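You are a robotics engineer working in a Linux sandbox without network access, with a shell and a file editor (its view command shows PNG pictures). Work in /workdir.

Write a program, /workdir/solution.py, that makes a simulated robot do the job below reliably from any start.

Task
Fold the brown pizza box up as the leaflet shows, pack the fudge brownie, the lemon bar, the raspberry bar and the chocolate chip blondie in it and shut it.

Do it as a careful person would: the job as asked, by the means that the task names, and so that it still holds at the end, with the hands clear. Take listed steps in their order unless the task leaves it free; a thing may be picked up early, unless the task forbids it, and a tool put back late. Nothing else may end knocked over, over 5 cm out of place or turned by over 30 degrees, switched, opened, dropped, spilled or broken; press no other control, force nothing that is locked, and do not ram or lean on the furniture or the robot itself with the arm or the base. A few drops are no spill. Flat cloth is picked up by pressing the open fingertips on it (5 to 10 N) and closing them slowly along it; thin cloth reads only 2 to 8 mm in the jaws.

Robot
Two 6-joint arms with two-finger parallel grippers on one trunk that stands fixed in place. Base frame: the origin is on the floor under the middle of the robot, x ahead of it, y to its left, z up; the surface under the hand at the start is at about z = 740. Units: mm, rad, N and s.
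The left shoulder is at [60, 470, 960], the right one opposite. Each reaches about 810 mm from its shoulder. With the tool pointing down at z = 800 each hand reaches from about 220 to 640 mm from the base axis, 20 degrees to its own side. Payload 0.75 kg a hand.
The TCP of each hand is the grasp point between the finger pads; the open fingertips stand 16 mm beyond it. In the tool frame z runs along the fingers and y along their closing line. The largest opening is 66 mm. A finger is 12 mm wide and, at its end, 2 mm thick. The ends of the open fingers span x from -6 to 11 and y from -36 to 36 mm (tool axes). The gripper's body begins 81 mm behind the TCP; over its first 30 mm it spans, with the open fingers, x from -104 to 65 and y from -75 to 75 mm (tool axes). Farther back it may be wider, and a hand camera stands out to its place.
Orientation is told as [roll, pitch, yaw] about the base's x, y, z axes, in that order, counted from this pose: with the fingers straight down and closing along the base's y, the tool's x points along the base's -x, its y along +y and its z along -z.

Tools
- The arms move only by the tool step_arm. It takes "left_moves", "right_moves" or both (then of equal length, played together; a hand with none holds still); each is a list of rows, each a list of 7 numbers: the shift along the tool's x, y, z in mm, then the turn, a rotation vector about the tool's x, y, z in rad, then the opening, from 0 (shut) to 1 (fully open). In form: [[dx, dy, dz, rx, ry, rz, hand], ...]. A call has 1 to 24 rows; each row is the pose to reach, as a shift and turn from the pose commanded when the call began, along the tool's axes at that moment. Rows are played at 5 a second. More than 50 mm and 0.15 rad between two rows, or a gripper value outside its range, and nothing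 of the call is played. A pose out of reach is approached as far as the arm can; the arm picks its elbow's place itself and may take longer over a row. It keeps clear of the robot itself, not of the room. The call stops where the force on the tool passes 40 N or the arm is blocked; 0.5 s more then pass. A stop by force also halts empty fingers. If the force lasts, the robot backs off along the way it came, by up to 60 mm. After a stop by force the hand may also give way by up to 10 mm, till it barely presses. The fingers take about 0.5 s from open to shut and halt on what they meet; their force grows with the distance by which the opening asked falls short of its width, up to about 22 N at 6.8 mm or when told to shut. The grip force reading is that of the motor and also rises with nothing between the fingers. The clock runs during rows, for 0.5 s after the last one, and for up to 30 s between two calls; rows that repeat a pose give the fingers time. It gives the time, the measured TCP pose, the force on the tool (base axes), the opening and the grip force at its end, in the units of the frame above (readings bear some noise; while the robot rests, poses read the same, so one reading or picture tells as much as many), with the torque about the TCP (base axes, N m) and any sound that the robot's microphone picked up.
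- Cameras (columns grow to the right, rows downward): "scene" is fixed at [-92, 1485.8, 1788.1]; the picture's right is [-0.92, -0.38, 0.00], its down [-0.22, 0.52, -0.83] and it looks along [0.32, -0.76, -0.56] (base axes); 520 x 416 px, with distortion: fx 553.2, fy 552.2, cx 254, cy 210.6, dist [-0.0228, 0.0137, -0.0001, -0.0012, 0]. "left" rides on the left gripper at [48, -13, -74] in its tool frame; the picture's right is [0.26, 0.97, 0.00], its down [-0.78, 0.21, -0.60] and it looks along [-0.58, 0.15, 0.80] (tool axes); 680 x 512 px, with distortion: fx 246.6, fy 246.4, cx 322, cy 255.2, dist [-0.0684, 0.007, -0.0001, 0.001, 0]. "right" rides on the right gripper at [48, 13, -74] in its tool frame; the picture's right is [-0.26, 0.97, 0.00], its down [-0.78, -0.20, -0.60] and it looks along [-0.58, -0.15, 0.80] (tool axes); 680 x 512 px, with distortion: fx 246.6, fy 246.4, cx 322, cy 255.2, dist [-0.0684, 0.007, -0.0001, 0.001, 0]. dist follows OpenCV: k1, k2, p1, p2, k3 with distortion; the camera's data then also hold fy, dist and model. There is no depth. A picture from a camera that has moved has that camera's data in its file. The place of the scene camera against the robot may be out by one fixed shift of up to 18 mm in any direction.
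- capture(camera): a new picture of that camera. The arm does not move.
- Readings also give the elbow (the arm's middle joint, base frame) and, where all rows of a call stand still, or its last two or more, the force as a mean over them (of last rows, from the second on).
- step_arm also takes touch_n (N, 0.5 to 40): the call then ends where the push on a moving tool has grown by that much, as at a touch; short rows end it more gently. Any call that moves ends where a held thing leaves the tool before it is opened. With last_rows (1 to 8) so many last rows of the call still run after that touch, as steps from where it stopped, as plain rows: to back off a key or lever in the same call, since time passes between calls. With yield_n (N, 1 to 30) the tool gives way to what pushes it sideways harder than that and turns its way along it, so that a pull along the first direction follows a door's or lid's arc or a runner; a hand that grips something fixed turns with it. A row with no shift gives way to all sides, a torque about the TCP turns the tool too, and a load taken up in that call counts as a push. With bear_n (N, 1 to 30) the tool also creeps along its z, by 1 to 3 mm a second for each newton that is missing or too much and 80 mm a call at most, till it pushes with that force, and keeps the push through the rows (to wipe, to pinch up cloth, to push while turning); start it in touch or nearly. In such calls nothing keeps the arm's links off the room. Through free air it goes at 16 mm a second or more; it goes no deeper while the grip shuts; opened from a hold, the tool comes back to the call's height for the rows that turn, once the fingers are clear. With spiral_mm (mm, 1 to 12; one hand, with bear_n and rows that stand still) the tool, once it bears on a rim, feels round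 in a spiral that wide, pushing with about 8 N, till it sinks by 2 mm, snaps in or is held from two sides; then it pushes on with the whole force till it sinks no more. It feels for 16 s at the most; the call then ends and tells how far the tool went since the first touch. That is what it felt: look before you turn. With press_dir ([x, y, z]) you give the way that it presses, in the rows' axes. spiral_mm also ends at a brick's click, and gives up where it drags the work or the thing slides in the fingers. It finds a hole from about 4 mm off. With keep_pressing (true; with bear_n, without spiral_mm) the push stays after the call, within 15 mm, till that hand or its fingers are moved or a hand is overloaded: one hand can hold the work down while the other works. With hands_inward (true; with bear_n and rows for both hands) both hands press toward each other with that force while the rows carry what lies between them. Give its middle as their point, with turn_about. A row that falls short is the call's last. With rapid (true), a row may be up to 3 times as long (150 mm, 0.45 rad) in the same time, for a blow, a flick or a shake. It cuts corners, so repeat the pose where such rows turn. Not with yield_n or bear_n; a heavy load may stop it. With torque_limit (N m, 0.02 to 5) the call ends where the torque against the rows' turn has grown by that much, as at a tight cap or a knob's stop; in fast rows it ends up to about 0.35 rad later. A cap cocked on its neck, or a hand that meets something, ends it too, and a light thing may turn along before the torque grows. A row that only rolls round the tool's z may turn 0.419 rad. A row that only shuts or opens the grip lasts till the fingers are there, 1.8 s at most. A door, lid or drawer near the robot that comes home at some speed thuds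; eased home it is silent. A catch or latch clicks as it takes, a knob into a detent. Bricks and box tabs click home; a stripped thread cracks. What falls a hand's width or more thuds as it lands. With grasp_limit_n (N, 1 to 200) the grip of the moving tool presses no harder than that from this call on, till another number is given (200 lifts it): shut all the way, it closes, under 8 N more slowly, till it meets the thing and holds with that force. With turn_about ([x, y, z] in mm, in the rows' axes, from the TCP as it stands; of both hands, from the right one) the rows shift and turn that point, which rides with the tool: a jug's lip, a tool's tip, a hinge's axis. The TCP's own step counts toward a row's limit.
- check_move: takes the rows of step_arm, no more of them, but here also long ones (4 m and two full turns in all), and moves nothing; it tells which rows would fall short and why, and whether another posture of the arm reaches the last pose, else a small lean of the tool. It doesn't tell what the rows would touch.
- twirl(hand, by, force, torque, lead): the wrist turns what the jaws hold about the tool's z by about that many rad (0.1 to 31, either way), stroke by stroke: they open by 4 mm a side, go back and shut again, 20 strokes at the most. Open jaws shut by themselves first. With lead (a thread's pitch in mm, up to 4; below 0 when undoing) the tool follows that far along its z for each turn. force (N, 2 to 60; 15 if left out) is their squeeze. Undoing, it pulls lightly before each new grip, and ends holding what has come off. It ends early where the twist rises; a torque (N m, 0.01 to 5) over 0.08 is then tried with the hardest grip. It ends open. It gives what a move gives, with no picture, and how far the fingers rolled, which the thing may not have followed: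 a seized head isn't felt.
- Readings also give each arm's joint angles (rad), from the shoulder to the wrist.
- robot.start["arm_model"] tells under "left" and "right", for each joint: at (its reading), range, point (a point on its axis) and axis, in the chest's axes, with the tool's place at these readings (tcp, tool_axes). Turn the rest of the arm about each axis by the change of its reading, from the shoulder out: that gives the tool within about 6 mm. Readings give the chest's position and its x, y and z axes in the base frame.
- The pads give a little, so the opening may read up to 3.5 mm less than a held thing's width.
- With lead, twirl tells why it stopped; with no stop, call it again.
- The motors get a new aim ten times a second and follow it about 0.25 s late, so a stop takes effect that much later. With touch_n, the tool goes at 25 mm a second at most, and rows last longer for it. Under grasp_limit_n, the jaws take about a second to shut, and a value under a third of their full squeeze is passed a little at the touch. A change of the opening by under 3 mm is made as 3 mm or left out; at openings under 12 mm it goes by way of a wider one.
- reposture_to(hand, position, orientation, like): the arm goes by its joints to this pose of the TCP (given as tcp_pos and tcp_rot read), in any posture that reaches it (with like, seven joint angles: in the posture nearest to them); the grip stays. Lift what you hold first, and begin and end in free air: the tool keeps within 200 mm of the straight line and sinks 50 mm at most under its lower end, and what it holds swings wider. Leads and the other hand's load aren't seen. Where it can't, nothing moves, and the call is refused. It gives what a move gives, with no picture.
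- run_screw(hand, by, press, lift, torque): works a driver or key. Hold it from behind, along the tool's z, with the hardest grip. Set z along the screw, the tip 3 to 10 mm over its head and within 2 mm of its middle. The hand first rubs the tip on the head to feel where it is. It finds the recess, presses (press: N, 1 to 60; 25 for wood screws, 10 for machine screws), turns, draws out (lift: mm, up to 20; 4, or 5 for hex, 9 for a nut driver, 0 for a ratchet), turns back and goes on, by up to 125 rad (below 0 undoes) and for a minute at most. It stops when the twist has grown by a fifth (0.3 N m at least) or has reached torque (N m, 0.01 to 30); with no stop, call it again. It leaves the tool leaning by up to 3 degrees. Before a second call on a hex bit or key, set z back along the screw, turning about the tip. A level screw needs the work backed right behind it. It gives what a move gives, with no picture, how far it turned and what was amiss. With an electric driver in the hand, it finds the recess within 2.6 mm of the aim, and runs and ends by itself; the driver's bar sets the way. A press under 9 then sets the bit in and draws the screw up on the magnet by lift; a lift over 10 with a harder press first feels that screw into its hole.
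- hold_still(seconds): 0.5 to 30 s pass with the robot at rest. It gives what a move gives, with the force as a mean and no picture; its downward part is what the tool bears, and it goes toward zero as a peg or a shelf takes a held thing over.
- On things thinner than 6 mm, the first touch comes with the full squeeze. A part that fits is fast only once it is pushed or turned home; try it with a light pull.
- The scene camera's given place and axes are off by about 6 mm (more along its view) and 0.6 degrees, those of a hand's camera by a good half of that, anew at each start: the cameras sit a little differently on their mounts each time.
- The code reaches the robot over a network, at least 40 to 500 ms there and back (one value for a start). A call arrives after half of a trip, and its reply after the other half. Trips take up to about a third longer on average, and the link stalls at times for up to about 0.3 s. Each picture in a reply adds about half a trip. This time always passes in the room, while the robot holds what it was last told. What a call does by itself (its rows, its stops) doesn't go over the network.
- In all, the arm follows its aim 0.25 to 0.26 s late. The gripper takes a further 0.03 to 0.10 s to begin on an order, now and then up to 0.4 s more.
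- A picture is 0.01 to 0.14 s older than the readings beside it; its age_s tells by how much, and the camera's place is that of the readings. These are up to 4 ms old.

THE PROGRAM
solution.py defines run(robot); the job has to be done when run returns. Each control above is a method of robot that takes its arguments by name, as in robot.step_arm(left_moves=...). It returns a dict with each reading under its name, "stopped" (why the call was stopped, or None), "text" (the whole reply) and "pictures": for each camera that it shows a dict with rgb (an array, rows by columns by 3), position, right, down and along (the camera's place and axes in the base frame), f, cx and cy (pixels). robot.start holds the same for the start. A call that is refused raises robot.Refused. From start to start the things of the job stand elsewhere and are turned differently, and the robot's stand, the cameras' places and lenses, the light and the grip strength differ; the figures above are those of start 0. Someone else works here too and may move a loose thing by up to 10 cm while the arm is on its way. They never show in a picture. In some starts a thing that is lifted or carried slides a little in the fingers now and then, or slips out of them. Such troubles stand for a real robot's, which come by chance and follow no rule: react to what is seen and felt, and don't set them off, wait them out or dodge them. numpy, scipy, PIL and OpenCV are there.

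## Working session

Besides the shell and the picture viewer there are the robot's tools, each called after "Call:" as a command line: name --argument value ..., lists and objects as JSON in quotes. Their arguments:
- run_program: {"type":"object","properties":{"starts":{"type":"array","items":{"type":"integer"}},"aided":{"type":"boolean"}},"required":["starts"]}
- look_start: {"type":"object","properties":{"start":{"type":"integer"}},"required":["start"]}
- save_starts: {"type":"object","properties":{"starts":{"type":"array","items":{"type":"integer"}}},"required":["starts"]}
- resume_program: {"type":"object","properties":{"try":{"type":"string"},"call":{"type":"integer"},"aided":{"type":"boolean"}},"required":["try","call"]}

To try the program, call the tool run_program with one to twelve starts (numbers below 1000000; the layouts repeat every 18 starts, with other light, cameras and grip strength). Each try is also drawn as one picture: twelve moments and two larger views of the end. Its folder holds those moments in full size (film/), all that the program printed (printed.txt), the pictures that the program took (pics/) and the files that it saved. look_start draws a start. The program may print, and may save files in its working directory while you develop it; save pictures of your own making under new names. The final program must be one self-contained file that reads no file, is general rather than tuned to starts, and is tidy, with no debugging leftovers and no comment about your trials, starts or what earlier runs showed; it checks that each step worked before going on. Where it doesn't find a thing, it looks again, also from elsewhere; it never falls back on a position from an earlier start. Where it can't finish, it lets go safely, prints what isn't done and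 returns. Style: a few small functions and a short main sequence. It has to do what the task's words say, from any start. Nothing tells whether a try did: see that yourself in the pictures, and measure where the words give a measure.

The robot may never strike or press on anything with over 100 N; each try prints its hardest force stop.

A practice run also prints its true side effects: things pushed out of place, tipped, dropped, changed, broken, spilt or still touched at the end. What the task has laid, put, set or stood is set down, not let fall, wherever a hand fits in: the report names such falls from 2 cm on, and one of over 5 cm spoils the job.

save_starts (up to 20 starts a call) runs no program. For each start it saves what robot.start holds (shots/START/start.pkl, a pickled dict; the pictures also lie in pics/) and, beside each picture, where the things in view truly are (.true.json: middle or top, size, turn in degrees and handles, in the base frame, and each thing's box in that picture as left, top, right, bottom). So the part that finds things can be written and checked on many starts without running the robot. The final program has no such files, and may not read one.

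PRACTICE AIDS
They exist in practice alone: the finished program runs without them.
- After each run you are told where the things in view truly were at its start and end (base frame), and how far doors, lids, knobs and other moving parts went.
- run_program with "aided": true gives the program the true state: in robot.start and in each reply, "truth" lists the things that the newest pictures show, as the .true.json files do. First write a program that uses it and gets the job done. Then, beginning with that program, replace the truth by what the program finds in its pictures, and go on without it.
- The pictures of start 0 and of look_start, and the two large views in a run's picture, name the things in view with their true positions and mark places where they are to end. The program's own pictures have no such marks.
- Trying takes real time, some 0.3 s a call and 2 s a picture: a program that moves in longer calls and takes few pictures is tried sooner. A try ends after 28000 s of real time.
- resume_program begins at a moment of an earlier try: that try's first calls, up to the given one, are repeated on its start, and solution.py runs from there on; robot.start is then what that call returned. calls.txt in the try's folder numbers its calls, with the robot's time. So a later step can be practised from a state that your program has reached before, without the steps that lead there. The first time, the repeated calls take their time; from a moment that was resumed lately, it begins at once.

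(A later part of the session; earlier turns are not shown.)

```bash
cd /workdir; cat src/hands.py
```

```text
# ---------------------------------------------------------------- what the hands do to card
SIDES = {-1: 'left', 1: 'right'}


class Jaws:
    """Poses for jaws that close across a line on the box: x outward from the line, z up from the table."""

    def __init__(self, arm, box, point, out):
        self.frame = box.base @ pose(point, np.c_[out, np.cross(Z, out), Z])
        self.out, self.along = self.frame[:3, 0], self.frame[:3, 1]
        self.flip = -1 if cos(heading(self.along) - arm.away(self.frame[:3, 3])) > 0 else 1

    def tip(self, gap):
        """The outer fingertip in the tool's frame; the inner one for a gap below 0."""
        return np.array([0, self.flip * gap / 2, TIP])

    def outer(self, x, z, tilt=0, gap=0):
        """The outer fingertip at (x, z), the hand leaning inward by tilt."""
        return self.frame @ at([x, 0, z], turn(-Y, tilt) @ axes(-Z, self.flip * X), self.tip(gap))

    def inner(self, x, z, tilt, gap):
        return self.outer(x, z, tilt, -gap)

    def inner_x(self, T, gap):
        return xf(inv(self.frame) @ T, self.tip(-gap))[0]


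def steps(start, end, count):
    return np.linspace(start, end, count + 1)[1:]


def watch(right, box):
    """Put the right hand where it sees the box from the front, out of the left hand's way."""
    middle = np.r_[np.clip(box.base[:2, 3], (380, 130), (460, 280)), TABLE]
    right.travel(at(middle + (-60, -340, 230), leaning(42, 80, 15)))
    right.go(right.T, 66, grasp_limit_n=200)


def look(arm, box, point, out, height=115):
    """Find the box from above a point of it, and again from higher up if need be. Gives the jaws' poses there."""
    for lift in (0, 90, 170):
        arm.go(arm.drawn_in(Jaws(arm, box, point, out).outer(10, height + lift)), 66, step=40, grasp_limit_n=200)
        views = [a.view() for a in (arm, arm.other) if a.gap > 60]
        before = box.base[:3, 3]
        if box.locate(views, 24, 8) or box.locate(views, 130, 40):
            compare(box, views)  #D
            if norm(box.base[:3, 3] - before) < 50:
                return Jaws(arm, box, point, out)
        else: compare(box, views, 'LOST')  #D
    raise Trouble('the box is not where it can be seen')


def land(arm, jaws, x, gap, weight, nudge=0):
    """Set the outer fingertip on the table at x and lean till the inner one bears too. Gives that tilt and height."""
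    tilt = -4.
    arm.go(jaws.outer(x + nudge, 90, tilt, gap), gap)
    arm.travel(arm.T)
    arm.go(jaws.outer(x + nudge, 8, tilt, gap), step=14)
    if nudge:
        arm.follow(arm.line(jaws.outer(x + nudge, 2, tilt, gap), step=3))
        arm.go(jaws.outer(x, 1.5, tilt, gap), step=3)
    arm.go(jaws.outer(x, -1, tilt, gap), step=4)
    for share in (0.6, 1, 1):
        arm.press([(jaws.outer(x, -0.5, tilt, gap), gap)] * 2, -share * weight * Z, jaws.tip(20))
    while tilt < -1.5 and arm.moment @ jaws.along < 0.004 * arm.force[2]:
        tilt += 0.3
        arm.press([(jaws.outer(x, -0.5, tilt, gap), gap)] * 2, -weight * Z)
    return tilt, -0.5 - gap * sin(tilt)


def drag(arm, box, spot):
    """Slide the blank to a spot with both fingertips pressed on its floor."""
    jaws = look(arm, box, [0, 35, CARD], -Y)
    land(arm, jaws, 33, 66, 14)
    way = np.r_[(spot - box.base)[:2, 3], 0]
    path = arm.line(pose(way + 6 * unit(way)) @ arm.T, step=8)
    for first in range(0, len(path), 6):
        arm.press(path[first:first + 6], -14 * Z + 5.6 * unit(way))
    box.base = pose(way) @ box.base
    let_up(arm)


def let_up(arm):
    arm.load(-3 * Z)
    arm.go(arm.T, rest=1)
    arm.rise()


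def take_wall(arm, box, sx, spot=None):
    """Grip a side wall, which sets it upright, and slide the box by it to a spot."""
    jaws = look(arm, box, [sx * 91.4, 35, 0], sx * X)
    arm.go(jaws.outer(4, 75), 50)
    arm.travel(arm.T)
    arm.go(jaws.outer(4, 24), step=12)
    arm.go(jaws.outer(-2, 24, 5), 0, rest=6, grasp_limit_n=8)
    arm.go(arm.T, rest=4, grasp_limit_n=16)
    if spot is not None:
        goal = spot @ inv(box.base) @ arm.T
        arm.follow([(between(arm.T, goal, t), 0) for t in steps(0, 1, 2 * len(arm.line(goal)))])
        box.base = spot
    trace(arm, 'wall')  #D
    arm.go(arm.T, 30, rest=1)
    arm.rise(70)
    box.expect(SIDES[sx], 88, 5)


def plan_move(arm, box, touches, shove):
    """Where to slide the box for these touches: (bother left, bother saved, spot, wall to take it by or 0)."""
    plans = []
    for sx in [sx for sx, side in SIDES.items() if box[side] > 65] or [0]:
        grip = (arm, (sx * 91.4, 35, 24), -Z)
        spot, left, saved = box.room.best_spot(box, touches + [grip], shove, sx != 0)
        plans.append((left + arm.strain(box.point(*grip[1])[None], -Z[None])[0], saved, spot, sx))
    return min(plans, key=lambda plan: plan[0])


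def make_room(arm, box, touches, shove=0 * X):
    """Slide the box to where these touches are in easy reach and nothing is in the way."""
    for _ in range(4):
        left, saved, spot, sx = plan_move(arm, box, touches, shove)
        if saved >= 1.5: print(f'   plan {left:.1f} {saved:.1f}', spot[:2, 3], round(heading(spot[:3, 0])), sx)  #D
        if saved < 1.5:
            break
        take_wall(arm, box, sx, spot) if sx else drag(arm, box, spot)
        look(arm, box, [sx * 91.4, 35, 0], sx * X if sx else -Y)
    box.spot = box.base


def pry(arm, jaws, tilt, z, angle, end, least):
    """Pinch a low panel between its edge and the pinned inner fingertip and tip it up.

    The blank is pushed along a little as the hand leans, which keeps the edge on the outer finger.
    Gives the inner fingertip's place, the tilt, and whether the panel has folded between the jaws.
    """
    def pinch():
        arm.press([(arm.T, max(least, arm.gap - 18))] * 7, -26 * Z, grasp_limit_n=6)

    def rock(to, rows, squeeze=14):
        x = jaws.inner_x(arm.T, arm.gap)
        keys = steps((x, tilt), (x - 0.3 * max(to - tilt, 0) - (squeeze > 0 > tilt), to), rows)
        path = [(jaws.inner(u, z, a, arm.gap), max(least, arm.gap - squeeze)) for u, a in keys]
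        arm.press(path, -26 * Z - squeeze / 4 * jaws.out, jaws.tip(-60), grasp_limit_n=7.5)
        return to

    if angle < 3:  # Lifted a hair, the edge stays up by a millimetre, and the finger gets a deeper hold.
        level, wide = tilt, arm.gap
        pinch()
        tilt = rock(level + 2, 3)
        arm.press([(arm.T, min(wide + 3, 66))] * 4, -26 * Z)
        tilt = rock(level - 0.2, 3, 0)
    pinch()
    width = arm.gap
    stiff = [(a, 1) for a in np.arange(9, 20, 1.5)] if angle < 6 else [(15, 5)]
    for to, rows in [(2.5, 4), (7.5, 4), *stiff, (24, 6), (36, 9), (end, 7)]:
        tilt = rock(to, rows)
        if rows > 1: trace(arm, f'a{tilt:.0f}')  #D
        if arm.gap < width - 11:
            break
    return jaws.inner_x(arm.T, arm.gap), tilt, arm.gap < width - 11 and angle + tilt > 29


def stroke(arm, box, jaws, width, angle, peak, wait, apex=None):
    """Bend a panel once toward `peak` degrees, the inner fingertip pinning the card inside its crease."""
    reach = apex or width * cos(angle) + CARD / 2 * sin(angle)
    pin = min(63 - reach, 8 if apex else width - 3 if angle > 12 else 12)
    gap, rest = min(66, reach + pin + 4), 180 - peak
    end = 35 if pin > 45 else 40 if pin > 30 else 38 if apex and angle > 15 else 46
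    if peak > 90 + end:
        least = (pin * sin(rest) + CARD / 2 * (1 - cos(rest))) / sin(end + rest)
    else:
        least = (pin - width * cos(rest)) * cos(end) + width * sin(rest) * sin(end) + 1
    tilt, z = land(arm, jaws, reach - 4 if apex else gap - pin, gap, 26 if angle < 40 else 18, 12 if apex else 0)
    x = first = jaws.inner_x(arm.T, gap)
    folded = angle > 40
    if not folded:
        x, tilt, folded = pry(arm, jaws, tilt, z, angle, end, least)

    def lean(to, count, weight, **options):
        path = [(jaws.inner(x, z, a, g), g) for a, g in steps((tilt, arm.gap), to, count)]
        arm.press(path, -weight * Z, jaws.tip(-60), **options)
        trace(arm, f'f{to[0]:.0f}')  #D
        return to[0]

    if folded:
        half = max(tilt, 0.8 * end), 0.75 * arm.gap + 0.25 * least
        for key in (half, *steps(half, (end, least), 2)):
            tilt = lean(key, 6, 20, grasp_limit_n=14)
        arm.robot.hold_still(seconds=wait)
    arm.force_trim = 0
    lean((25 if folded else min(tilt, 36), 66), 9 if folded else 3, 10)
    slid = min(x - first + gap - reach - pin, 0) * jaws.out
    back = np.r_[(box.spot - box.base)[:2, 3], 0] - slid
    back *= min(1, 50 / norm(back))
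    if norm(back) > 8:
        arm.press(arm.line(pose(back) @ arm.T, step=7), -12 * Z + 5 * unit(back), jaws.tip(-60))
        slid = slid + back
    box.base = pose(slid) @ box.base
    if apex and angle > 15:
        arm.load(-3 * Z)
        arm.go(arm.T, rest=1)
        arm.load()
        arm.go(arm.T @ pose(-100 * Z), step=10)
    else:
        let_up(arm)


def front_reach(box):
    """How far the front wall's top stands out from its crease."""
    return 53.2 * cos(box['front']) + max(0, 6.6 * cos(box['front'] + box['top'])) + CARD / 2


def crease_needs(arm, point, out, width):
    """The touches of a stroke, and how it shoves the box along."""
    leans = [(arm, point - 20 * out + CARD * Z, sin(tilt) * out - cos(tilt) * Z) for tilt in (29, 46)]
    return [(arm, point + (width + 4) * out, -Z), *leans], -20 * out


def crease(arm, box, name, width, goal, peak):
    """Work a crease till its panel stays up at the goal by itself."""
    k = BLANK.names.index(name)
    point, out = np.r_[BLANK.outlines[k][:2].mean(0), 0], np.cross(Z, BLANK.axis[k])
    for tries in range(16):
        if not tries or norm((box.base - box.spot)[:3, 3]) > 40:
            make_room(arm, box, *crease_needs(arm, point, out, width))
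        jaws = look(arm, box, point, out)
        angle = box[name] + (box['top'] if name == 'inner' else 0)
        if angle > goal:
            return
        if norm((box.base - box.spot)[:3, 3]) > 40:
            continue
        apex = front_reach(box) if name == 'front' else None
        wait = 0.5 if name == 'flap' or angle < 40 and peak > 150 else 25
        stroke(arm, box, jaws, width, angle, peak, wait, apex)
        box.expect(name, 55, 30)
        if name == 'inner':
            box.expect('top', 5, 1)
        for other in ['inner', *SIDES.values()] if name == 'front' else []:
            box.expect(other)
        for ear in (' front ear', ' back ear') if name in SIDES.values() and angle > 40 else ():
            box.expect(name + ear, -12, 15)
    raise Trouble(f'the {name} crease does not stay folded')


def fold_sides(arm, box):
    """Fold up both side walls, first the one that is easier to get at."""
    def bother(sx):
        return plan_move(arm, box, *crease_needs(arm, sx * 91.4 * X, sx * X, 53))[0]

    for sx in sorted(SIDES, key=bother):
        crease(arm, box, SIDES[sx], 53, 84, 162)


def fold_ear(arm, box, sx, sy):
    """Pin the floor with one fingertip in a corner and sweep the ear round with the other."""
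    name = SIDES[sx] + (' front ear' if sy < 0 else ' back ear')
    for _ in range(4):
        make_room(arm, box, [(arm, (sx * 76, sy * 62, CARD), -Z), (arm, (sx * 110, sy * 120, CARD), -Z)])
        look(arm, box, [sx * 60, sy * 80, 0], sy * Y, 130)
        if box[name] > 62:
            return
        pin = np.array([sx * 76.4, sy * 62.3, CARD])
        flip = Jaws(arm, box, pin, sy * Y).flip

        def held(swing, gap, z=-0.5):
            out = np.array([-sx * cos(swing), -sy * sin(swing), 0])
            return box.base @ at(pin + z * Z, turn(np.cross(out, Z), 5) @ axes(-Z, flip * out), (0, -flip * gap / 2, TIP))

        def sweep(keys):
            for start, end in zip(keys, keys[1:]):
                arm.press([(held(*key), key[1]) for key in steps(start, end, 5)], -13 * Z, (0, -20 * flip, TIP))

        arm.travel(held(-146, 66, 90))
        arm.go(held(-146, 66, 8), step=14)
        arm.go(held(-146, 66, -1), step=4)
        for _ in range(2):
            arm.press([(held(-146, 66), 66)] * 2, -13 * Z, (0, -20 * flip, TIP))
        sweep([(-146, 66), (-128, 66), (-110, 60), (-85, 45), (-65, 28), (-46, 15), (-27, 3)])
        trace(arm, 'in')  #D
        arm.robot.hold_still(seconds=30)
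        sweep([(-27, arm.gap + 3), (-45, 18), (-62, 30), (-85, 46), (-120, 60)])
        arm.rise(80)
        box.expect(name, 70, 30)
        box.expect(name.split()[0], 76)
    raise Trouble(f'the {name} does not stay folded')
```

```bash
cd /workdir; cat src/view.py src/box.py src/survey.py src/room.py
```

```text
# ---------------------------------------------------------------- pictures
BLANK = Blank()
FINGERS = [np.array([(-2, -0.42), (-0.27, -0.35), (-0.26, -0.2), (-0.73, 0.75), (-1.3, 1.5), (-2, 1.5)]),
           np.array([(0.33, -0.2), (1.05, 0.13), (2, 0.2), (2, 1.5), (0.7, 1.5), (0.35, 0.8), (0.22, -0.08)])]


def camera_pose(picture):
    return pose(picture['position'], nearest_rotation(np.c_[picture['right'], picture['down'], picture['along']]))


class View:
    """One picture, freed of its distortion, as maps of what matters for finding card."""

    def __init__(self, picture, camera):
        self.camera = camera
        self.K = np.array([[picture['f'], 0, picture['cx']], [0, picture['f'], picture['cy']], [0, 0, 1.]])
        lens = self.K + np.diag([0, picture['fy'] - picture['f'], 0])
        self.rgb = cv2.undistort(picture['rgb'].astype(np.float32), lens, np.array(picture['dist']), None, self.K)
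        self.T = camera_pose(picture)
        pale = (self.rgb.min(2) > 0.72 * self.rgb.max(2)) & (self.rgb[..., 1] > 110)
        self.rgb /= np.median(self.rgb[pale], 0)
        logs = np.log(cv2.GaussianBlur(self.rgb, (0, 0), 0.8) + 0.04)
        self.warm, self.grey, self.blue = logs[..., 0] - logs[..., 2], logs[..., 1], self.rgb[..., 2]
        hue = (logs[..., 0] - logs[..., 1]) / np.maximum(self.warm, 0.05)
        self.card = np.clip((self.warm - 0.2) / 0.2, 0, 1) * (abs(hue - 0.38) < 0.2)
        hidden = cv2.morphologyEx((self.rgb.max(2) < 0.22).astype(np.uint8), cv2.MORPH_OPEN, np.ones((7, 7)))
        for outline in FINGERS if camera != 'scene' else []:
            corners = outline * [1 if camera == 'left' else -1, 1] * self.K[0, 0] + self.K[:2, 2]
            cv2.fillPoly(hidden, [corners.astype(np.int32)], 1)
        self.clear = 1. - cv2.dilate(hidden, np.ones((7, 7)), borderValue=1)
        self.vote = ((self.card - (self.warm < 0.2)) * self.clear)[::2, ::2]

    def pixels(self, points):
        seen = (points - self.T[:3, 3]) @ self.T[:3, :3]
        return seen[..., :2] / np.maximum(seen[..., 2:], 1) * self.K[0, 0] + self.K[:2, 2]

    def rays(self, pixels):
        flat = (pixels - self.K[:2, 2]) / self.K[0, 0]
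        return flat @ self.T[:3, :2].T + self.T[:3, 2]

    @staticmethod
    def read(image, pixels):
        return map_coordinates(image, [pixels[..., 1], pixels[..., 0]], order=1)

    def cover(self, frames):
        """How many pixels of card the box's silhouette covers, less those of the table."""
        mask = np.zeros(self.vote.shape, np.uint8)
        for frame, outline in zip(frames, BLANK.outlines):
            corners = self.pixels(xf(frame, np.c_[outline, np.full(len(outline), CARD / 2)]))
            cv2.fillConvexPoly(mask, (corners.clip(-4000, 4000) * 4).astype(np.int32), 1, shift=3)
        return 4 * self.vote[mask > 0].sum()

    def edges(self, frames, angles, chosen):
        """Of the chosen edge points those in sight: (index, place, pixel, outward normal, against the table?)."""
        index = np.flatnonzero(chosen)
        owner, eye = BLANK.owner[index], self.T[:3, 3]
        point, out = placed(frames, owner, BLANK.point[index]), placed(frames, owner, BLANK.out[index], 0)
        face, crease = frames[owner, :3, 2], BLANK.crease[index]
        side = unit(np.cross(np.cross(face, out), point - eye))
        side *= np.where((side * out).sum(1) < 0, -1, 1)[:, None]
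        pixel = self.pixels(point)
        normal = unit(side @ self.T[:3, :2])
        rim = point + CARD / 2 * np.where(crease[:, None] < 0, np.sign((side * face).sum(1))[:, None] * face, side)
        beyond = eye + self.rays(self.pixels(rim) + 3 * normal)
        outline = np.isinf(BLANK.hits(frames, eye, beyond).min(0))
        covered = (1 - BLANK.hits(frames, eye, point).min(0)) * norm(point - eye, axis=1) > 5
        keep = ~covered & (self.read(self.clear, pixel) > 0.99) & (outline | (crease < 0) | (abs(angles[crease]) > 30))
        keep &= ~outline | (self.read(self.grey, self.pixels(rim) + 7 * normal) > -0.55)
        point = np.where(outline[:, None], rim, point)[keep]
        return index[keep], point, self.pixels(point), normal[keep], outline[keep]

    def strength(self, pixel, normal, outline, reach):
        """How much it looks like the edge (0 to 1) at each half pixel along each normal."""
        steps = np.arange(-reach - 3, reach + 3.1, 0.5)
        along = np.array([-2.5, 0, 2.5])[:, None, None, None] * (normal @ [[0, 1], [-1, 0]])[:, None]
        line = pixel[:, None] + steps[:, None] * normal[:, None]
        blue, grey = (self.read(image, line + along).mean(0) for image in (self.blue, self.grey))
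        warm, clear = self.read(self.warm, line), self.read(self.clear, line)

        def rise(values, half):
            return values[:, 6 + half:values.shape[1] - 6 + half] - values[:, 6 - half:values.shape[1] - 6 - half]

        against = rise(blue, 2).clip(0) / 0.25 * np.clip(-rise(warm, 5) / 0.25, 0, 1)
        shade = sum(abs(rise(np.roll(grey, k, 1), 2)) for k in (-3, -1, 1, 3)) / 4 / 0.12
        value = np.where(outline[:, None], against, shade) * clear[:, 6:-6]
        return steps[6:-6], value / (1 + value)

    def matches(self, frames, angles, chosen, reach):
        """Edge points in sight with the offset (pixels) of the edge found near each, and its strength."""
        index, point, pixel, normal, outline = self.edges(frames, angles, chosen)
        steps, value = self.strength(pixel, normal, outline, reach)
        best = (value * (1 - 0.4 * (steps / reach) ** 2)).argmax(1)
        top = value[np.arange(len(best)), best]
        peak = (value - 0.75 * top[:, None]).clip(0) * (abs(steps - steps[best, None]) < 2.2)
        return index, point, normal, outline, peak @ steps / (peak.sum(1) + 1e-9), top


# ---------------------------------------------------------------- finding the box
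TABLE = 740.0
EVERY_EDGE = np.ones(len(BLANK.owner), bool)


def on_table(x, y, yaw):
    return pose([x, y, TABLE], turn(Z, yaw))


def slide_to_fit(views, base, angles, span, swing):
    """Shift and turn the box on the table till card is where it should be and table is round it."""
    frames = BLANK.frames(base, angles)
    card = placed(frames, BLANK.face_owner, BLANK.face)
    around = xf(base, np.mgrid[-200:201:20, -270:440:20, 0:1].reshape(3, -1).T)
    tests = []
    for view in views:
        bare = around[np.isinf(BLANK.hits(frames, view.T[:3, 3], around).min(0))]
        tests.append((view, cv2.GaussianBlur((view.card - 0.5) * view.clear, (0, 0), 2.5),
                      xf(inv(base), np.r_[card, bare]), np.r_[np.ones(len(card)), -np.ones(len(bare))]))

    def score(B):
        return sum(view.read(image, view.pixels(xf(B, points))) @ signs for view, image, points, signs in tests)

    count = 4 if span > 60 else 2
    step = np.array([span, span, swing]) / count
    while step[0] > 2.5:
        moves = np.mgrid[(slice(-count, count + 1),) * 3].reshape(3, -1).T * step
        base = max((base @ pose([x, y, 0], turn(Z, yaw)) for x, y, yaw in moves), key=score)
        step, count = step / 2, 2 if step[0] > 12 else 1
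    return base


def fit_edges(views, base, angles, expected, spread, slack, reaches, chosen=EVERY_EDGE):
    """Refine the box's pose and creases on its edges; also how sure that is, and what share of them is found."""
    start, prior = base, 1 / np.r_[slack, spread] ** 2
    for reach in reaches:
        frames = BLANK.frames(base, angles)
        pivots = np.r_[[base[:3, 3]] * 3, placed(frames, np.arange(len(angles)), BLANK.hinge)]
        pins = np.radians(np.r_[base[:3, :3].T, placed(frames, np.arange(len(angles)), BLANK.axis, 0)])
        found = []
        for view in views:
            index, point, normal, outline, miss, strength = view.matches(frames, angles, chosen, reach)
            slope = np.stack([((view.pixels(point + 0.1 * e) - view.pixels(point)) * normal).sum(1) * 10
                              for e in (X, Y, Z)], 1)
            turning = np.einsum('nkj,nj->nk', np.cross(pins, point[:, None] - pivots), slope)
            turning[:, 3:] *= BLANK.moves[:, BLANK.owner[index]].T
            found.append((np.c_[slope @ base[:3, :3], turning], miss, strength > 0.3, outline))
        J, miss, good, outline = map(np.concatenate, zip(*found))
        noise, change = np.where(outline, 1.15, 2.8), np.zeros(len(prior))
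        for _ in range(3):
            weight = good / noise ** 2 / (1 + ((miss - J @ change) / (noise * (0.2 * reach + 0.3))) ** 2)
            sureness = J.T * weight @ J + np.diag(prior)
            pull = np.r_[offset(inv(base) @ start), expected - angles] * prior
            change = np.linalg.solve(sureness, J.T @ (weight * miss) + pull)
        base, angles = base @ nudged(change[:6]), angles + change[6:]
    return base, angles, sureness, (good & outline & (abs(miss) < 1.2)).sum() / max(outline.sum(), 80)


def scan_crease(views, base, angles, k, expected, spread):
    """The angle of crease k at which the panels that it carries best match the pictures."""
    def score(angle):
        tried = np.where(np.arange(len(angles)) == k, angle, angles)
        frames = BLANK.frames(base, tried)
        total = -2 * ((angle - expected) / spread) ** 2
        for view in views:
            _, _, pixel, normal, outline = view.edges(frames, tried, BLANK.moves[k, BLANK.owner])
            total += (view.strength(pixel, normal, outline, 2)[1].max(1) - 0.36) @ (1 + outline) + view.cover(frames) / 150
        return total

    lowest = -50 if 'ear' in BLANK.names[k] else -3
    return max(np.arange(max(expected - 2.5 * spread, lowest), min(expected + 2.5 * spread, 130), 2.5), key=score)


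class Box:
    """What is known of the box: the pose of its floor and the angle of each crease."""

    def __init__(self):
        self.base = self.spot = on_table(430, 220, 0)
        self.room = None
        self.angles, self.spread = np.zeros(len(BLANK.names)), np.full(len(BLANK.names), 0.2)

    def __getitem__(self, name):
        return self.angles[BLANK.names.index(name)]

    @property
    def yaw(self):
        return heading(self.base[:3, 0])

    def point(self, *local):
        return xf(self.base, local)

    def expect(self, name, angle=None, spread=8):
        k = BLANK.names.index(name)
        self.angles[k], self.spread[k] = self.angles[k] if angle is None else angle, spread

    def locate(self, views, span, swing):
        """Update from pictures if the box is found in them, this near to where it was."""
        self.before = self.base, self.angles.copy(), self.spread.copy()  #D
        slack, open_ = [30, 30, 0.6, 0.15, 0.15, 10], np.flatnonzero(self.spread > 6)
        base = slide_to_fit(views, on_table(*self.base[:2, 3], self.yaw), self.angles, span, swing)
        settled = ~BLANK.moves[open_].any(0)[BLANK.owner]
        base, angles, _, _ = fit_edges(views, base, self.angles, self.angles, self.spread, slack, (10, 5, 3), settled)
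        for k in 2 * sorted(open_, key=lambda k: -self.spread[k]):
            angles[k] = scan_crease(views, base, angles, k, self.angles[k], self.spread[k])
        base, angles, sureness, share = fit_edges(views, base, angles, self.angles, self.spread, slack, (5, 3, 2, 2))
        self.share = share  #D
        if share > 0.55:
            bent = np.where(self.spread > 0.3, 3, 0)
            self.base, self.angles, self.spread = base, angles, np.hypot(np.sqrt(np.diag(inv(sureness)))[6:], bent)
        return share > 0.55


# ---------------------------------------------------------------- calibrating the arms on the flat blank
# Fingertip place over the blank's middle (x, y, z), then tilt, its heading and spin.
SURVEY = {'left': [(10, 210, 250, 20, -60, 20), (-30, 230, 160, 40, 100, 130), (10, -20, 180, 50, 60, -160),
                   (-100, -90, 140, 35, 0, 10), (-130, 110, 240, 45, -140, -170), (60, -20, 140, 40, -100, 150)],
          'right': [(-140, -150, 140, 45, 90, -40), (-90, -260, 150, 30, 20, 110), (-50, -260, 200, 60, 80, 40),
                    (-130, -220, 160, 40, 140, -160), (-50, -320, 240, 55, 80, -180)]}
ASIDE = {'left': at([350, 520, 1040], DOWN), 'right': at([350, -330, 1040], DOWN)}


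def sight_flat(view, base, span, swing):
    """Where the flat blank lies for a camera whose place is in doubt, and how surely; None if it is not found."""
    flat = np.zeros(len(BLANK.names))
    base = slide_to_fit([view], base, flat, span, swing)
    base, _, sureness, share = fit_edges([view], base, flat, flat, flat + 0.01, [30, 30, 30, 5, 5, 5], (14, 9, 6, 3, 2, 2))
    return (base, sureness[:6, :6]) if share > 0.62 else None


def calibrate(arms, sights, base):
    """Fit both arms' errors and the blank's place to the sights; tells how far each sight is from agreeing."""
    def chains(x):
        return {arm: Chain(*arm.model, error * ARM_ERROR) for arm, error in zip(arms, x[3:].reshape(2, -1))}

    def misfit(x):
        true, lying = chains(x), base @ pose([*x[:2], 0], turn(Z, x[2]))
        return np.array([weight @ offset(inv(arm.camera(true[arm], q) @ seen) @ lying) for arm, q, seen, weight in sights])

    x = least_squares(lambda x: np.r_[np.arcsinh(misfit(x).ravel() / 2) * 2, x[3:]], np.zeros(69), method='lm').x
    for arm, chain in chains(x).items():
        arm.true = chain
    return base @ pose([*x[:2], 0], turn(Z, x[2])), norm(misfit(x), axis=1)


def survey(arms, box):
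    """Look at the blank from many sides, to learn where it and the hands truly are. Gives the pictures."""
    arms[1].travel(ASIDE['right'])
    for _ in range(3):
        scene = View(arms[0].robot.capture(camera='scene')['pictures']['scene'], 'scene')
        box.base = slide_to_fit([scene], on_table(430, 220, 0), box.angles, 240, 48)
        middle = np.r_[np.clip(box.base[:2, 3], (370, 150), (450, 290)), TABLE]
        views, sights = [], []
        for arm in arms:
            for T in [at(middle + place[:3], leaning(*place[3:])) for place in SURVEY[arm.hand]] + [ASIDE[arm.hand]]:
                arm.travel(T)
                arm.go(arm.T)
                view = arm.view()
                views.append((arm, view))
                found = T is not ASIDE[arm.hand] and (sight_flat(view, box.base, 30, 6) or sight_flat(view, box.base, 130, 30))
                if found:
                    doubt = inv(found[1]) + np.diag([0.15] * 3 + [0.02] * 3) ** 2
                    sights.append((arm, view.q, inv(view.T) @ found[0], np.linalg.cholesky(inv(doubt)).T))
        while len(sights) >= 9:
            box.base, misfit = calibrate(arms, sights, box.base)
            print('misfit', misfit)  #D
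            if misfit.max() < 8:
                for arm, view in views:
                    view.T = arm.camera(arm.true, view.q)
                return [view for _, view in views]
            del sights[misfit.argmax()]
    raise Trouble('the flat box is not found')


# ---------------------------------------------------------------- room to work in
def from_above(views, points, bias=4):
    """The colours of points (rows, columns, 3), mostly from the pictures that look straight down on them."""
    total, colour = 1e-15, 0
    for view in views:
        pixels, rays = view.pixels(points), unit(points - view.T[:3, 3])
        weight = (rays[..., 2:] ** bias) * ((view.read(view.clear, pixels) > 0.99) & (rays @ view.T[:3, 2] > 0.3))[..., None]
        total = total + weight
        colour = colour + weight * np.stack([view.read(view.rgb[..., k], pixels) for k in range(3)], -1)
    return (colour / total).astype(np.float32)


def square(size):
    return np.ones((size, size), np.uint8)


def spread(spots, points, shift=1):
    return np.einsum('sij,nj->sni', spots[:, :3, :3], points) + shift * spots[:, None, :3, 3]


class Room:
    """The table's front edge, and how far each place is from the things that stand about."""

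    CELLS = np.mgrid[100:800:4, -500:900:4, TABLE:TABLE + 1].T[0].swapaxes(0, 1)

    def __init__(self, views, box):
        colour = from_above(views, self.CELLS)
        green = colour[..., 1]
        bare = (colour.min(2) > 0.8 * colour.max(2)) & (green > 0.72)
        bare &= green > 0.9 * cv2.morphologyEx(green, cv2.MORPH_CLOSE, square(5))
        card = BLANK.flat_panel(xf(inv(box.base), self.CELLS).reshape(-1, 3)).reshape(bare.shape) >= 0
        card = cv2.dilate(card.astype(np.uint8), square(5)) > 0
        x = self.CELLS[..., 0]
        ahead = ~card & (abs(self.CELLS[..., 1] - 200) < 400)
        self.edge = x[np.argmax((bare & ahead).sum(1) > 0.7 * ahead.sum(1)), 0]
        taken = (~bare & ~card & (x > self.edge + 24)).astype(np.uint8)
        _, label, stats, _ = cv2.connectedComponentsWithStats(taken)
        taken = cv2.morphologyEx(taken * (stats[label, cv2.CC_STAT_AREA] > 8), cv2.MORPH_CLOSE, square(9))
        taken |= np.maximum.accumulate(taken * (x > 500))
        self.gaps = 4 * (cv2.distanceTransform(1 - taken, cv2.DIST_L2, 5) - cv2.distanceTransform(taken, cv2.DIST_L2, 5))

    def clearance(self, points):
        cells = (points[..., :2] - self.CELLS[0, 0, :2]) / 4
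        return map_coordinates(self.gaps, [cells[..., 0], cells[..., 1]], order=1, mode='nearest')

    def keep_free(self, point, radius):
        self.gaps = np.minimum(self.gaps, norm((self.CELLS - point)[..., :2], axis=2) - radius)

    def crowding(self, box, spots, shove=0 * X):
        """How badly the card, lying at each spot and shoved along, crowds the things around it."""
        card = placed(BLANK.frames(np.eye(4), box.angles), BLANK.owner, BLANK.point)[BLANK.crease < 0][::3]
        card = card[card[:, 2] < 70]
        return (14 - self.clearance(spread(spots, np.r_[card, card + shove])).min(1)).clip(0) ** 2 / 64

    def best_spot(self, box, touches, shove, turning):
        """The best spot near the box for touches (arm, tip, pointing), and how much bother it has and saves."""
        yaws = np.arange(-30, 31, 5) if turning else []
        spots = np.array([box.base] + [on_table(x, y, yaw) for x in range(320, 541, 10) for y in range(60, 341, 10)
                                       for yaw in [box.yaw, *yaws]])
        bother = self.crowding(box, spots, shove)
        bother += norm((spots - box.base) @ np.transpose([(0, -200, 0, 1), (0, 350, 0, 1)]), axis=1).mean(1) / 150
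        for arm, tip, pointing in touches:
            tips = spread(spots, [tip])[:, 0]
            bother += arm.strain(tips, spread(spots, [pointing], 0)[:, 0])
            if tip[2] < 1:
                bother += (np.maximum(22 - self.clearance(tips), self.edge + 20 - tips[:, 0]).clip(0) / 5) ** 2
        for k in bother.argsort()[:60]:
            way = self.crowding(box, np.array([between(box.base, spots[k], t) for t in np.linspace(0, 1, 6)]))
            bother[k] += way.max() - max(way[0], way[-1])
        return spots[bother.argmin()], bother.min(), bother[0] - bother.min()
```

```bash
cd /workdir; cat src/front.py src/lid.py
```

```text
# ---------------------------------------------------------------- the front wall
PROD = leaning(70, 80)


def prod(box, y, z):
    """The shut right fingers coming from the front near the wall's left end, their lower corner at (y, z)."""
    return box.base @ at([-62, y, z], PROD, (11, 0, TIP))


def along_chain(y, links):
    """The point (y, z) that is reached from a crease at y by (length, angle from the table) links."""
    return np.array([y, CARD / 2]) + sum(length * np.array([np.sign(y) * cos(a), sin(a)]) for length, a in links)


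def bear_on_wall(right, box, weight, rows=3, z=57):
    """Press the front wall's top down and a little inward."""
    push = -weight * Z + min(7, 0.3 * weight) * box.base[:3, 1]
    right.press([(prod(box, -82, z), 0)] * rows, push, (15, 0, 0))
    trace(right, f'N{weight}')  #D


def stand_front(left, right, box):
    """Tip the front wall upright between the left jaws, and hand it over to the right fingers on its top."""
    jaws = look(left, box, [45, -96.5, 0], -Y, 130)
    right.go(right.T, 0)
    right.travel(prod(box, -190, 130))
    tilt, z = land(left, jaws, min(front_reach(box) + 4, 52), 66, 18)
    x = jaws.inner_x(left.T, 66)
    gap = 59.8 * sin(38) - x * cos(38) - 7
    for start, end in (((tilt, 66), (30, 66)), ((30, 66), (38, gap))):
        left.press([(jaws.inner(x, z, a, g), g) for a, g in steps(start, end, 8)], -18 * Z, jaws.tip(-60), grasp_limit_n=10)
        trace(left, f'a{end[0]}')  #D
    right.go(prod(box, -82, 85))
    right.go(prod(box, -82, 70), step=8)
    right.go(prod(box, -82, 63), step=3)
    for weight in (6, 13, 20):
        bear_on_wall(right, box, weight, z=61)
    left.load(-3 * Z)
    left.go(jaws.inner(x, z + 1, 38, 66), 66, step=3, rest=1)
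    left.load()
    left.go(jaws.inner(x - 18, 18, 38, 66), step=6)
    left.go(jaws.inner(x - 70, 90, 38, 66), step=14)
    trace(left, 'out')  #D
    return jaws


def roll_in(left, right, box, jaws):
    """Turn the inner wall down with the left hand while the right one presses its tabs into their slots.

    The crease on top is stiff. It gives a little more each time that the jaws ease off under the push.
    """
    # The outer fingertip's x and z and the opening, then the pushes that follow.
    keys = [((10, 100, 56), ()), ((10, 54, 56), (24,)), ((3, 49, 48), ()), ((3, 40, 43), (28,)), ((2.5, 30, 37), ()),
            ((2, 20, 24), (30,)), ((2, 15, 16), (30,))]
    keys += [((2, 15, 9.5), (33, 34, 34)), ((2, 15, 14.5), (34, 14))] * 7
    left.go(jaws.outer(10, 100, 0, 56), 56)
    clicks = right.clicks
    for (start, _), (end, weights) in zip(keys, keys[1:]):
        left.load(-2 * Z, jaws.tip(-40))
        path = [(jaws.outer(x, z, 0, gap), gap) for x, z, gap in steps(start, end, 5)]
        left.follow(path + path[-1:] * (5 if end[2] < 20 else 0), grasp_limit_n=14)
        trace(left, f'z{end[1]}')  #D
        if left.force[2] > 18:
            break
        for weight in weights:
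            if right.clicks == clicks:
                bear_on_wall(right, box, weight, 8 if weight > 33 else 3)
        if right.clicks > clicks:
            for weight in (20, 27, 27):
                bear_on_wall(right, box, weight, z=55)
            break
    right.load()
    right.go(prod(box, -82, 80), step=4)
    right.go(prod(box, -190, 130))
    left.load()
    left.go(left.T, 66, rest=2)
    left.rise(100)
    return right.clicks > clicks


def lock_front(left, right, box):
    """Stand the front wall up and roll the inner wall over till its tabs hold."""
    for _ in range(4):
        make_room(left, box, [(left, (45, -140, 0), -Z), (left, (45, -75, CARD), -sin(38) * Y - cos(38) * Z),
                              (right, (-62, -150, 110), PROD[:, 2]), (right, (-62, -80, 45), PROD[:, 2])])
        for sx, side in SIDES.items():
            if box[side] < 87:
                take_wall(left, box, sx)
        mark('square')  #D
        clicked = roll_in(left, right, box, stand_front(left, right, box))
        watch(right, box)
        for name, angle in (('front', 90), ('top', 88), ('inner', 90)) if clicked else (('front', 55), ('top', 25), ('inner', 85)):
            box.expect(name, angle, 4 if clicked else 15)
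        look(left, box, [0, -96.5, 0], -Y, 130)
        if box['front'] > 82:
            for name in ('front', 'top', 'inner', 'left', 'right', 'left front ear', 'right front ear'):
                box.expect(name, 90, 0.2)
            return
        raise Trouble('once')  #D
    raise Trouble('the front wall does not lock')


# ---------------------------------------------------------------- the back wall and the lid
PIN = leaning(70, 60)
PINNED = np.array([-91.4, -35, 54.5])


def lid_point(back, lid, along, flap=0, on_flap=0):
    """A point just off the outside of the lid, or of its flap, for these crease angles."""
    last = back + lid + flap
    return np.r_[0, along_chain(96.7, [(53, back), (along, back + lid), (on_flap, last), (1.5, last - 90)])]


def pitched(tilt):
    """Tool axes with the fingers one above the other, leaning toward the lid, or the front for a tilt below 0."""
    return axes([0, sin(tilt), -cos(tilt)], Y)


def lid_needs(left, right):
    return [(right, PINNED, PIN[:, 2]), (right, (0, -101, 42), pitched(54)[:, 2]), (right, (0, -80, 90), pitched(62)[:, 2]),
            (left, (-30, 240, 20), -Z), (left, (40, -40, 10), -Z)]


def pin_wall(right, box):
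    """Hold the box down by the top of its left wall, with the side of the shut fingers."""
    def over(height):
        return box.base @ at(PINNED + height * Z, PIN, (15, 0, 0))

    right.go(right.T, 0)
    right.travel(over(70) @ pose(-40 * Z))
    right.go(over(8), step=14)
    right.go(over(0), step=3)
    for weight in (8, 15, 18):
        right.press([(over(-1), 0)] * 3, -weight * Z, (15, 0, 0))
    trace(right, 'pin')  #D


def lift_by_wing(left, box):
    """Lift the lid by its left wing, which breaks the back crease."""
    def holding(back, height=0):
        point = along_chain(96.7, [(143, back), (29, back + 90)])
        return box.base @ at([-85.6, *point] + height * Z, turn(X, back / 2) @ axes(-Z, X), (0, 0, 8))

    left.go(left.T, 40)
    left.travel(holding(0, 80))
    left.go(holding(0), step=12)
    left.go(holding(0), 0, rest=6, grasp_limit_n=8)
    left.follow([(holding(back), 0) for back in steps(0, 72, 18)])
    trace(left, 'lifted')  #D
    left.robot.hold_still(seconds=10)
    left.follow([(holding(back), 0) for back in steps(72, 36, 9)])
    left.go(left.T, 26, rest=2)
    left.go(left.T @ pose(-80 * Z), step=14)
    box.expect('back', 22, 12)
    box.expect('lid', 0, 3)


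def push_lid(left, box):
    """Push the lid's far edge over till the back wall stands and the lid's crease gives."""
    def behind(back, lid):
        edge = lid_point(back, lid, 183)
        return box.base @ at(edge + (0, max(9, 2.5 - 22 * cos(back + lid) / sin(back + lid)), -22), pitched(0))

    def sweep(*keys):
        for start, end in zip(keys, keys[1:]):
            left.follow([(behind(*key), 0) for key in steps(start, end, 14)])
            trace(left, f'b{end[0]}')  #D

    first = box['back'], box['lid']
    ready = pose(45 * box.base[:3, 1]) @ behind(*first)
    left.rise(TABLE + 300 - left.T[2, 3], 0, 40)
    left.travel(pose((TABLE + 300 - ready[2, 3]) * Z) @ ready)
    left.go(ready)
    sweep(first, (60, 4), (90, 10), (90, 38))
    left.robot.hold_still(seconds=10)
    sweep((90, 38), (80, 15), (32, 10))
    left.rise(150)
    box.expect('back', 42, 10)
    box.expect('lid', 17, 8)


def raise_lid(left, right, box):
    """Fold the back wall and the lid up as far as they stay by themselves."""
    for _ in range(3):
        make_room(left, box, lid_needs(left, right))
        look(left, box, [-40, 120, 0], -X, 150)
        pin_wall(right, box)
        if box['back'] < 15:
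            lift_by_wing(left, box)
            look(left, box, [0, 130, 0], -X, 230)
        if box['back'] > 15:
            push_lid(left, box)
        let_up(right)
        watch(right, box)
        look(left, box, [0, 0, 0], -Y, 240)
        if box['back'] > 34:
            return
    raise Trouble('the back wall does not stay up')


def shut_lid(left, right, box):
    """Tip the lid over with the left hand astride its crease, while the right one stops the box and tucks the flap."""
    def astride(back, lid, tilt):
        return box.base @ at(lid_point(back, lid, 50), pitched(-tilt), (0, -30.5, TIP))

    def poke(point, tilt=62):
        return box.base @ at(point, pitched(tilt), (2, 0, TIP))

    def tip_over(*keys):
        for start, end in zip(keys, keys[1:]):
            left.follow([(astride(*key), 57) for key in steps(start, end, 8)])
            trace(left, f'l{end[1]}')  #D

    first = box['back'], box['lid'], np.interp(box['back'] + box['lid'], (60, 140, 156), (58, 44, 36))
    right.go(right.T, 0)
    right.travel(poke([0, -150, 100], 54))
    right.go(poke([0, -103, 42], 54), step=10)
    away = box.base[:3, 1]
    left.rise(TABLE + 320 - left.T[2, 3], 57, 40)
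    left.travel(box.base @ at([0, 330, 320], pitched(-first[2])))
    left.go(pose(100 * away + 70 * Z) @ astride(*first), step=30)
    left.go(pose(15 * away) @ astride(*first), step=14)
    tip_over(first, *[key for key in ((70, 22, 52), (90, 28, 50), (90, 50, 44)) if key[1] > first[1]], (90, 66, 36))
    flap = lid_point(90, 66, 182, box['flap'], 23)
    right.go(poke([0, -140, 60], 60), step=14)
    right.go(poke(flap + (0, -45, 12)), step=14)
    right.go(poke(flap + (0, -5, 6)), step=10)
    keys = [(66, box['flap'], 36), (66, 82, 36), (66, 104, 36), (73, 102, 31), (80, 99, 27)]
    for start, end in zip(keys, keys[1:]):
        play({right: [(poke(lid_point(90, lid, 182, flap, 23) - Y), 0) for lid, flap, _ in steps(start, end, 5)],
              left: [(astride(90, lid, tilt), 57) for lid, _, tilt in steps(start, end, 5)]})
        trace(right, f'f{end[1]}')  #D
    right.go(poke([0, -112, 70]), step=5)
    tip_over((90, 80, 27), (90, 90, 22))
    left.robot.hold_still(seconds=20)
    right.go(poke([0, -170, 120]))
    left.go(left.T @ pose(-50 * Z), 66, step=6)
    left.rise(190)
    watch(right, box)


def close_box(left, right, box):
    """Shut the lid, and see that it stays shut with its flap inside."""
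    for _ in range(3):
        make_room(left, box, lid_needs(left, right)[1:])
        for name in ('back', 'lid', 'flap'):
            box.expect(name, spread=4)
        look(left, box, [0, 0, 0], -Y, 240)
        mark('ready')  #D
        shut_lid(left, right, box)
        left.robot.hold_still(seconds=10)
        for name, angle, spread in (('back', 87, 5), ('lid', 85, 20), ('flap', 80, 15)):
            box.expect(name, angle, spread)
        look(left, box, [0, 0, 0], -Y, 240)
        if box['back'] + box['lid'] > 173:
            return
        raise Trouble('once')  #D
    raise Trouble('the lid does not stay shut')


def fold_lid_flaps(left, box):
    """Crease the lid's wings and flap while it still lies flat; the flap less, so that it will wedge the lid shut."""
    for side in ('right', 'left'):
        crease(left, box, side + ' wing', 45, 85, 152)
    crease(left, box, 'flap', 46, 45, 112)
```

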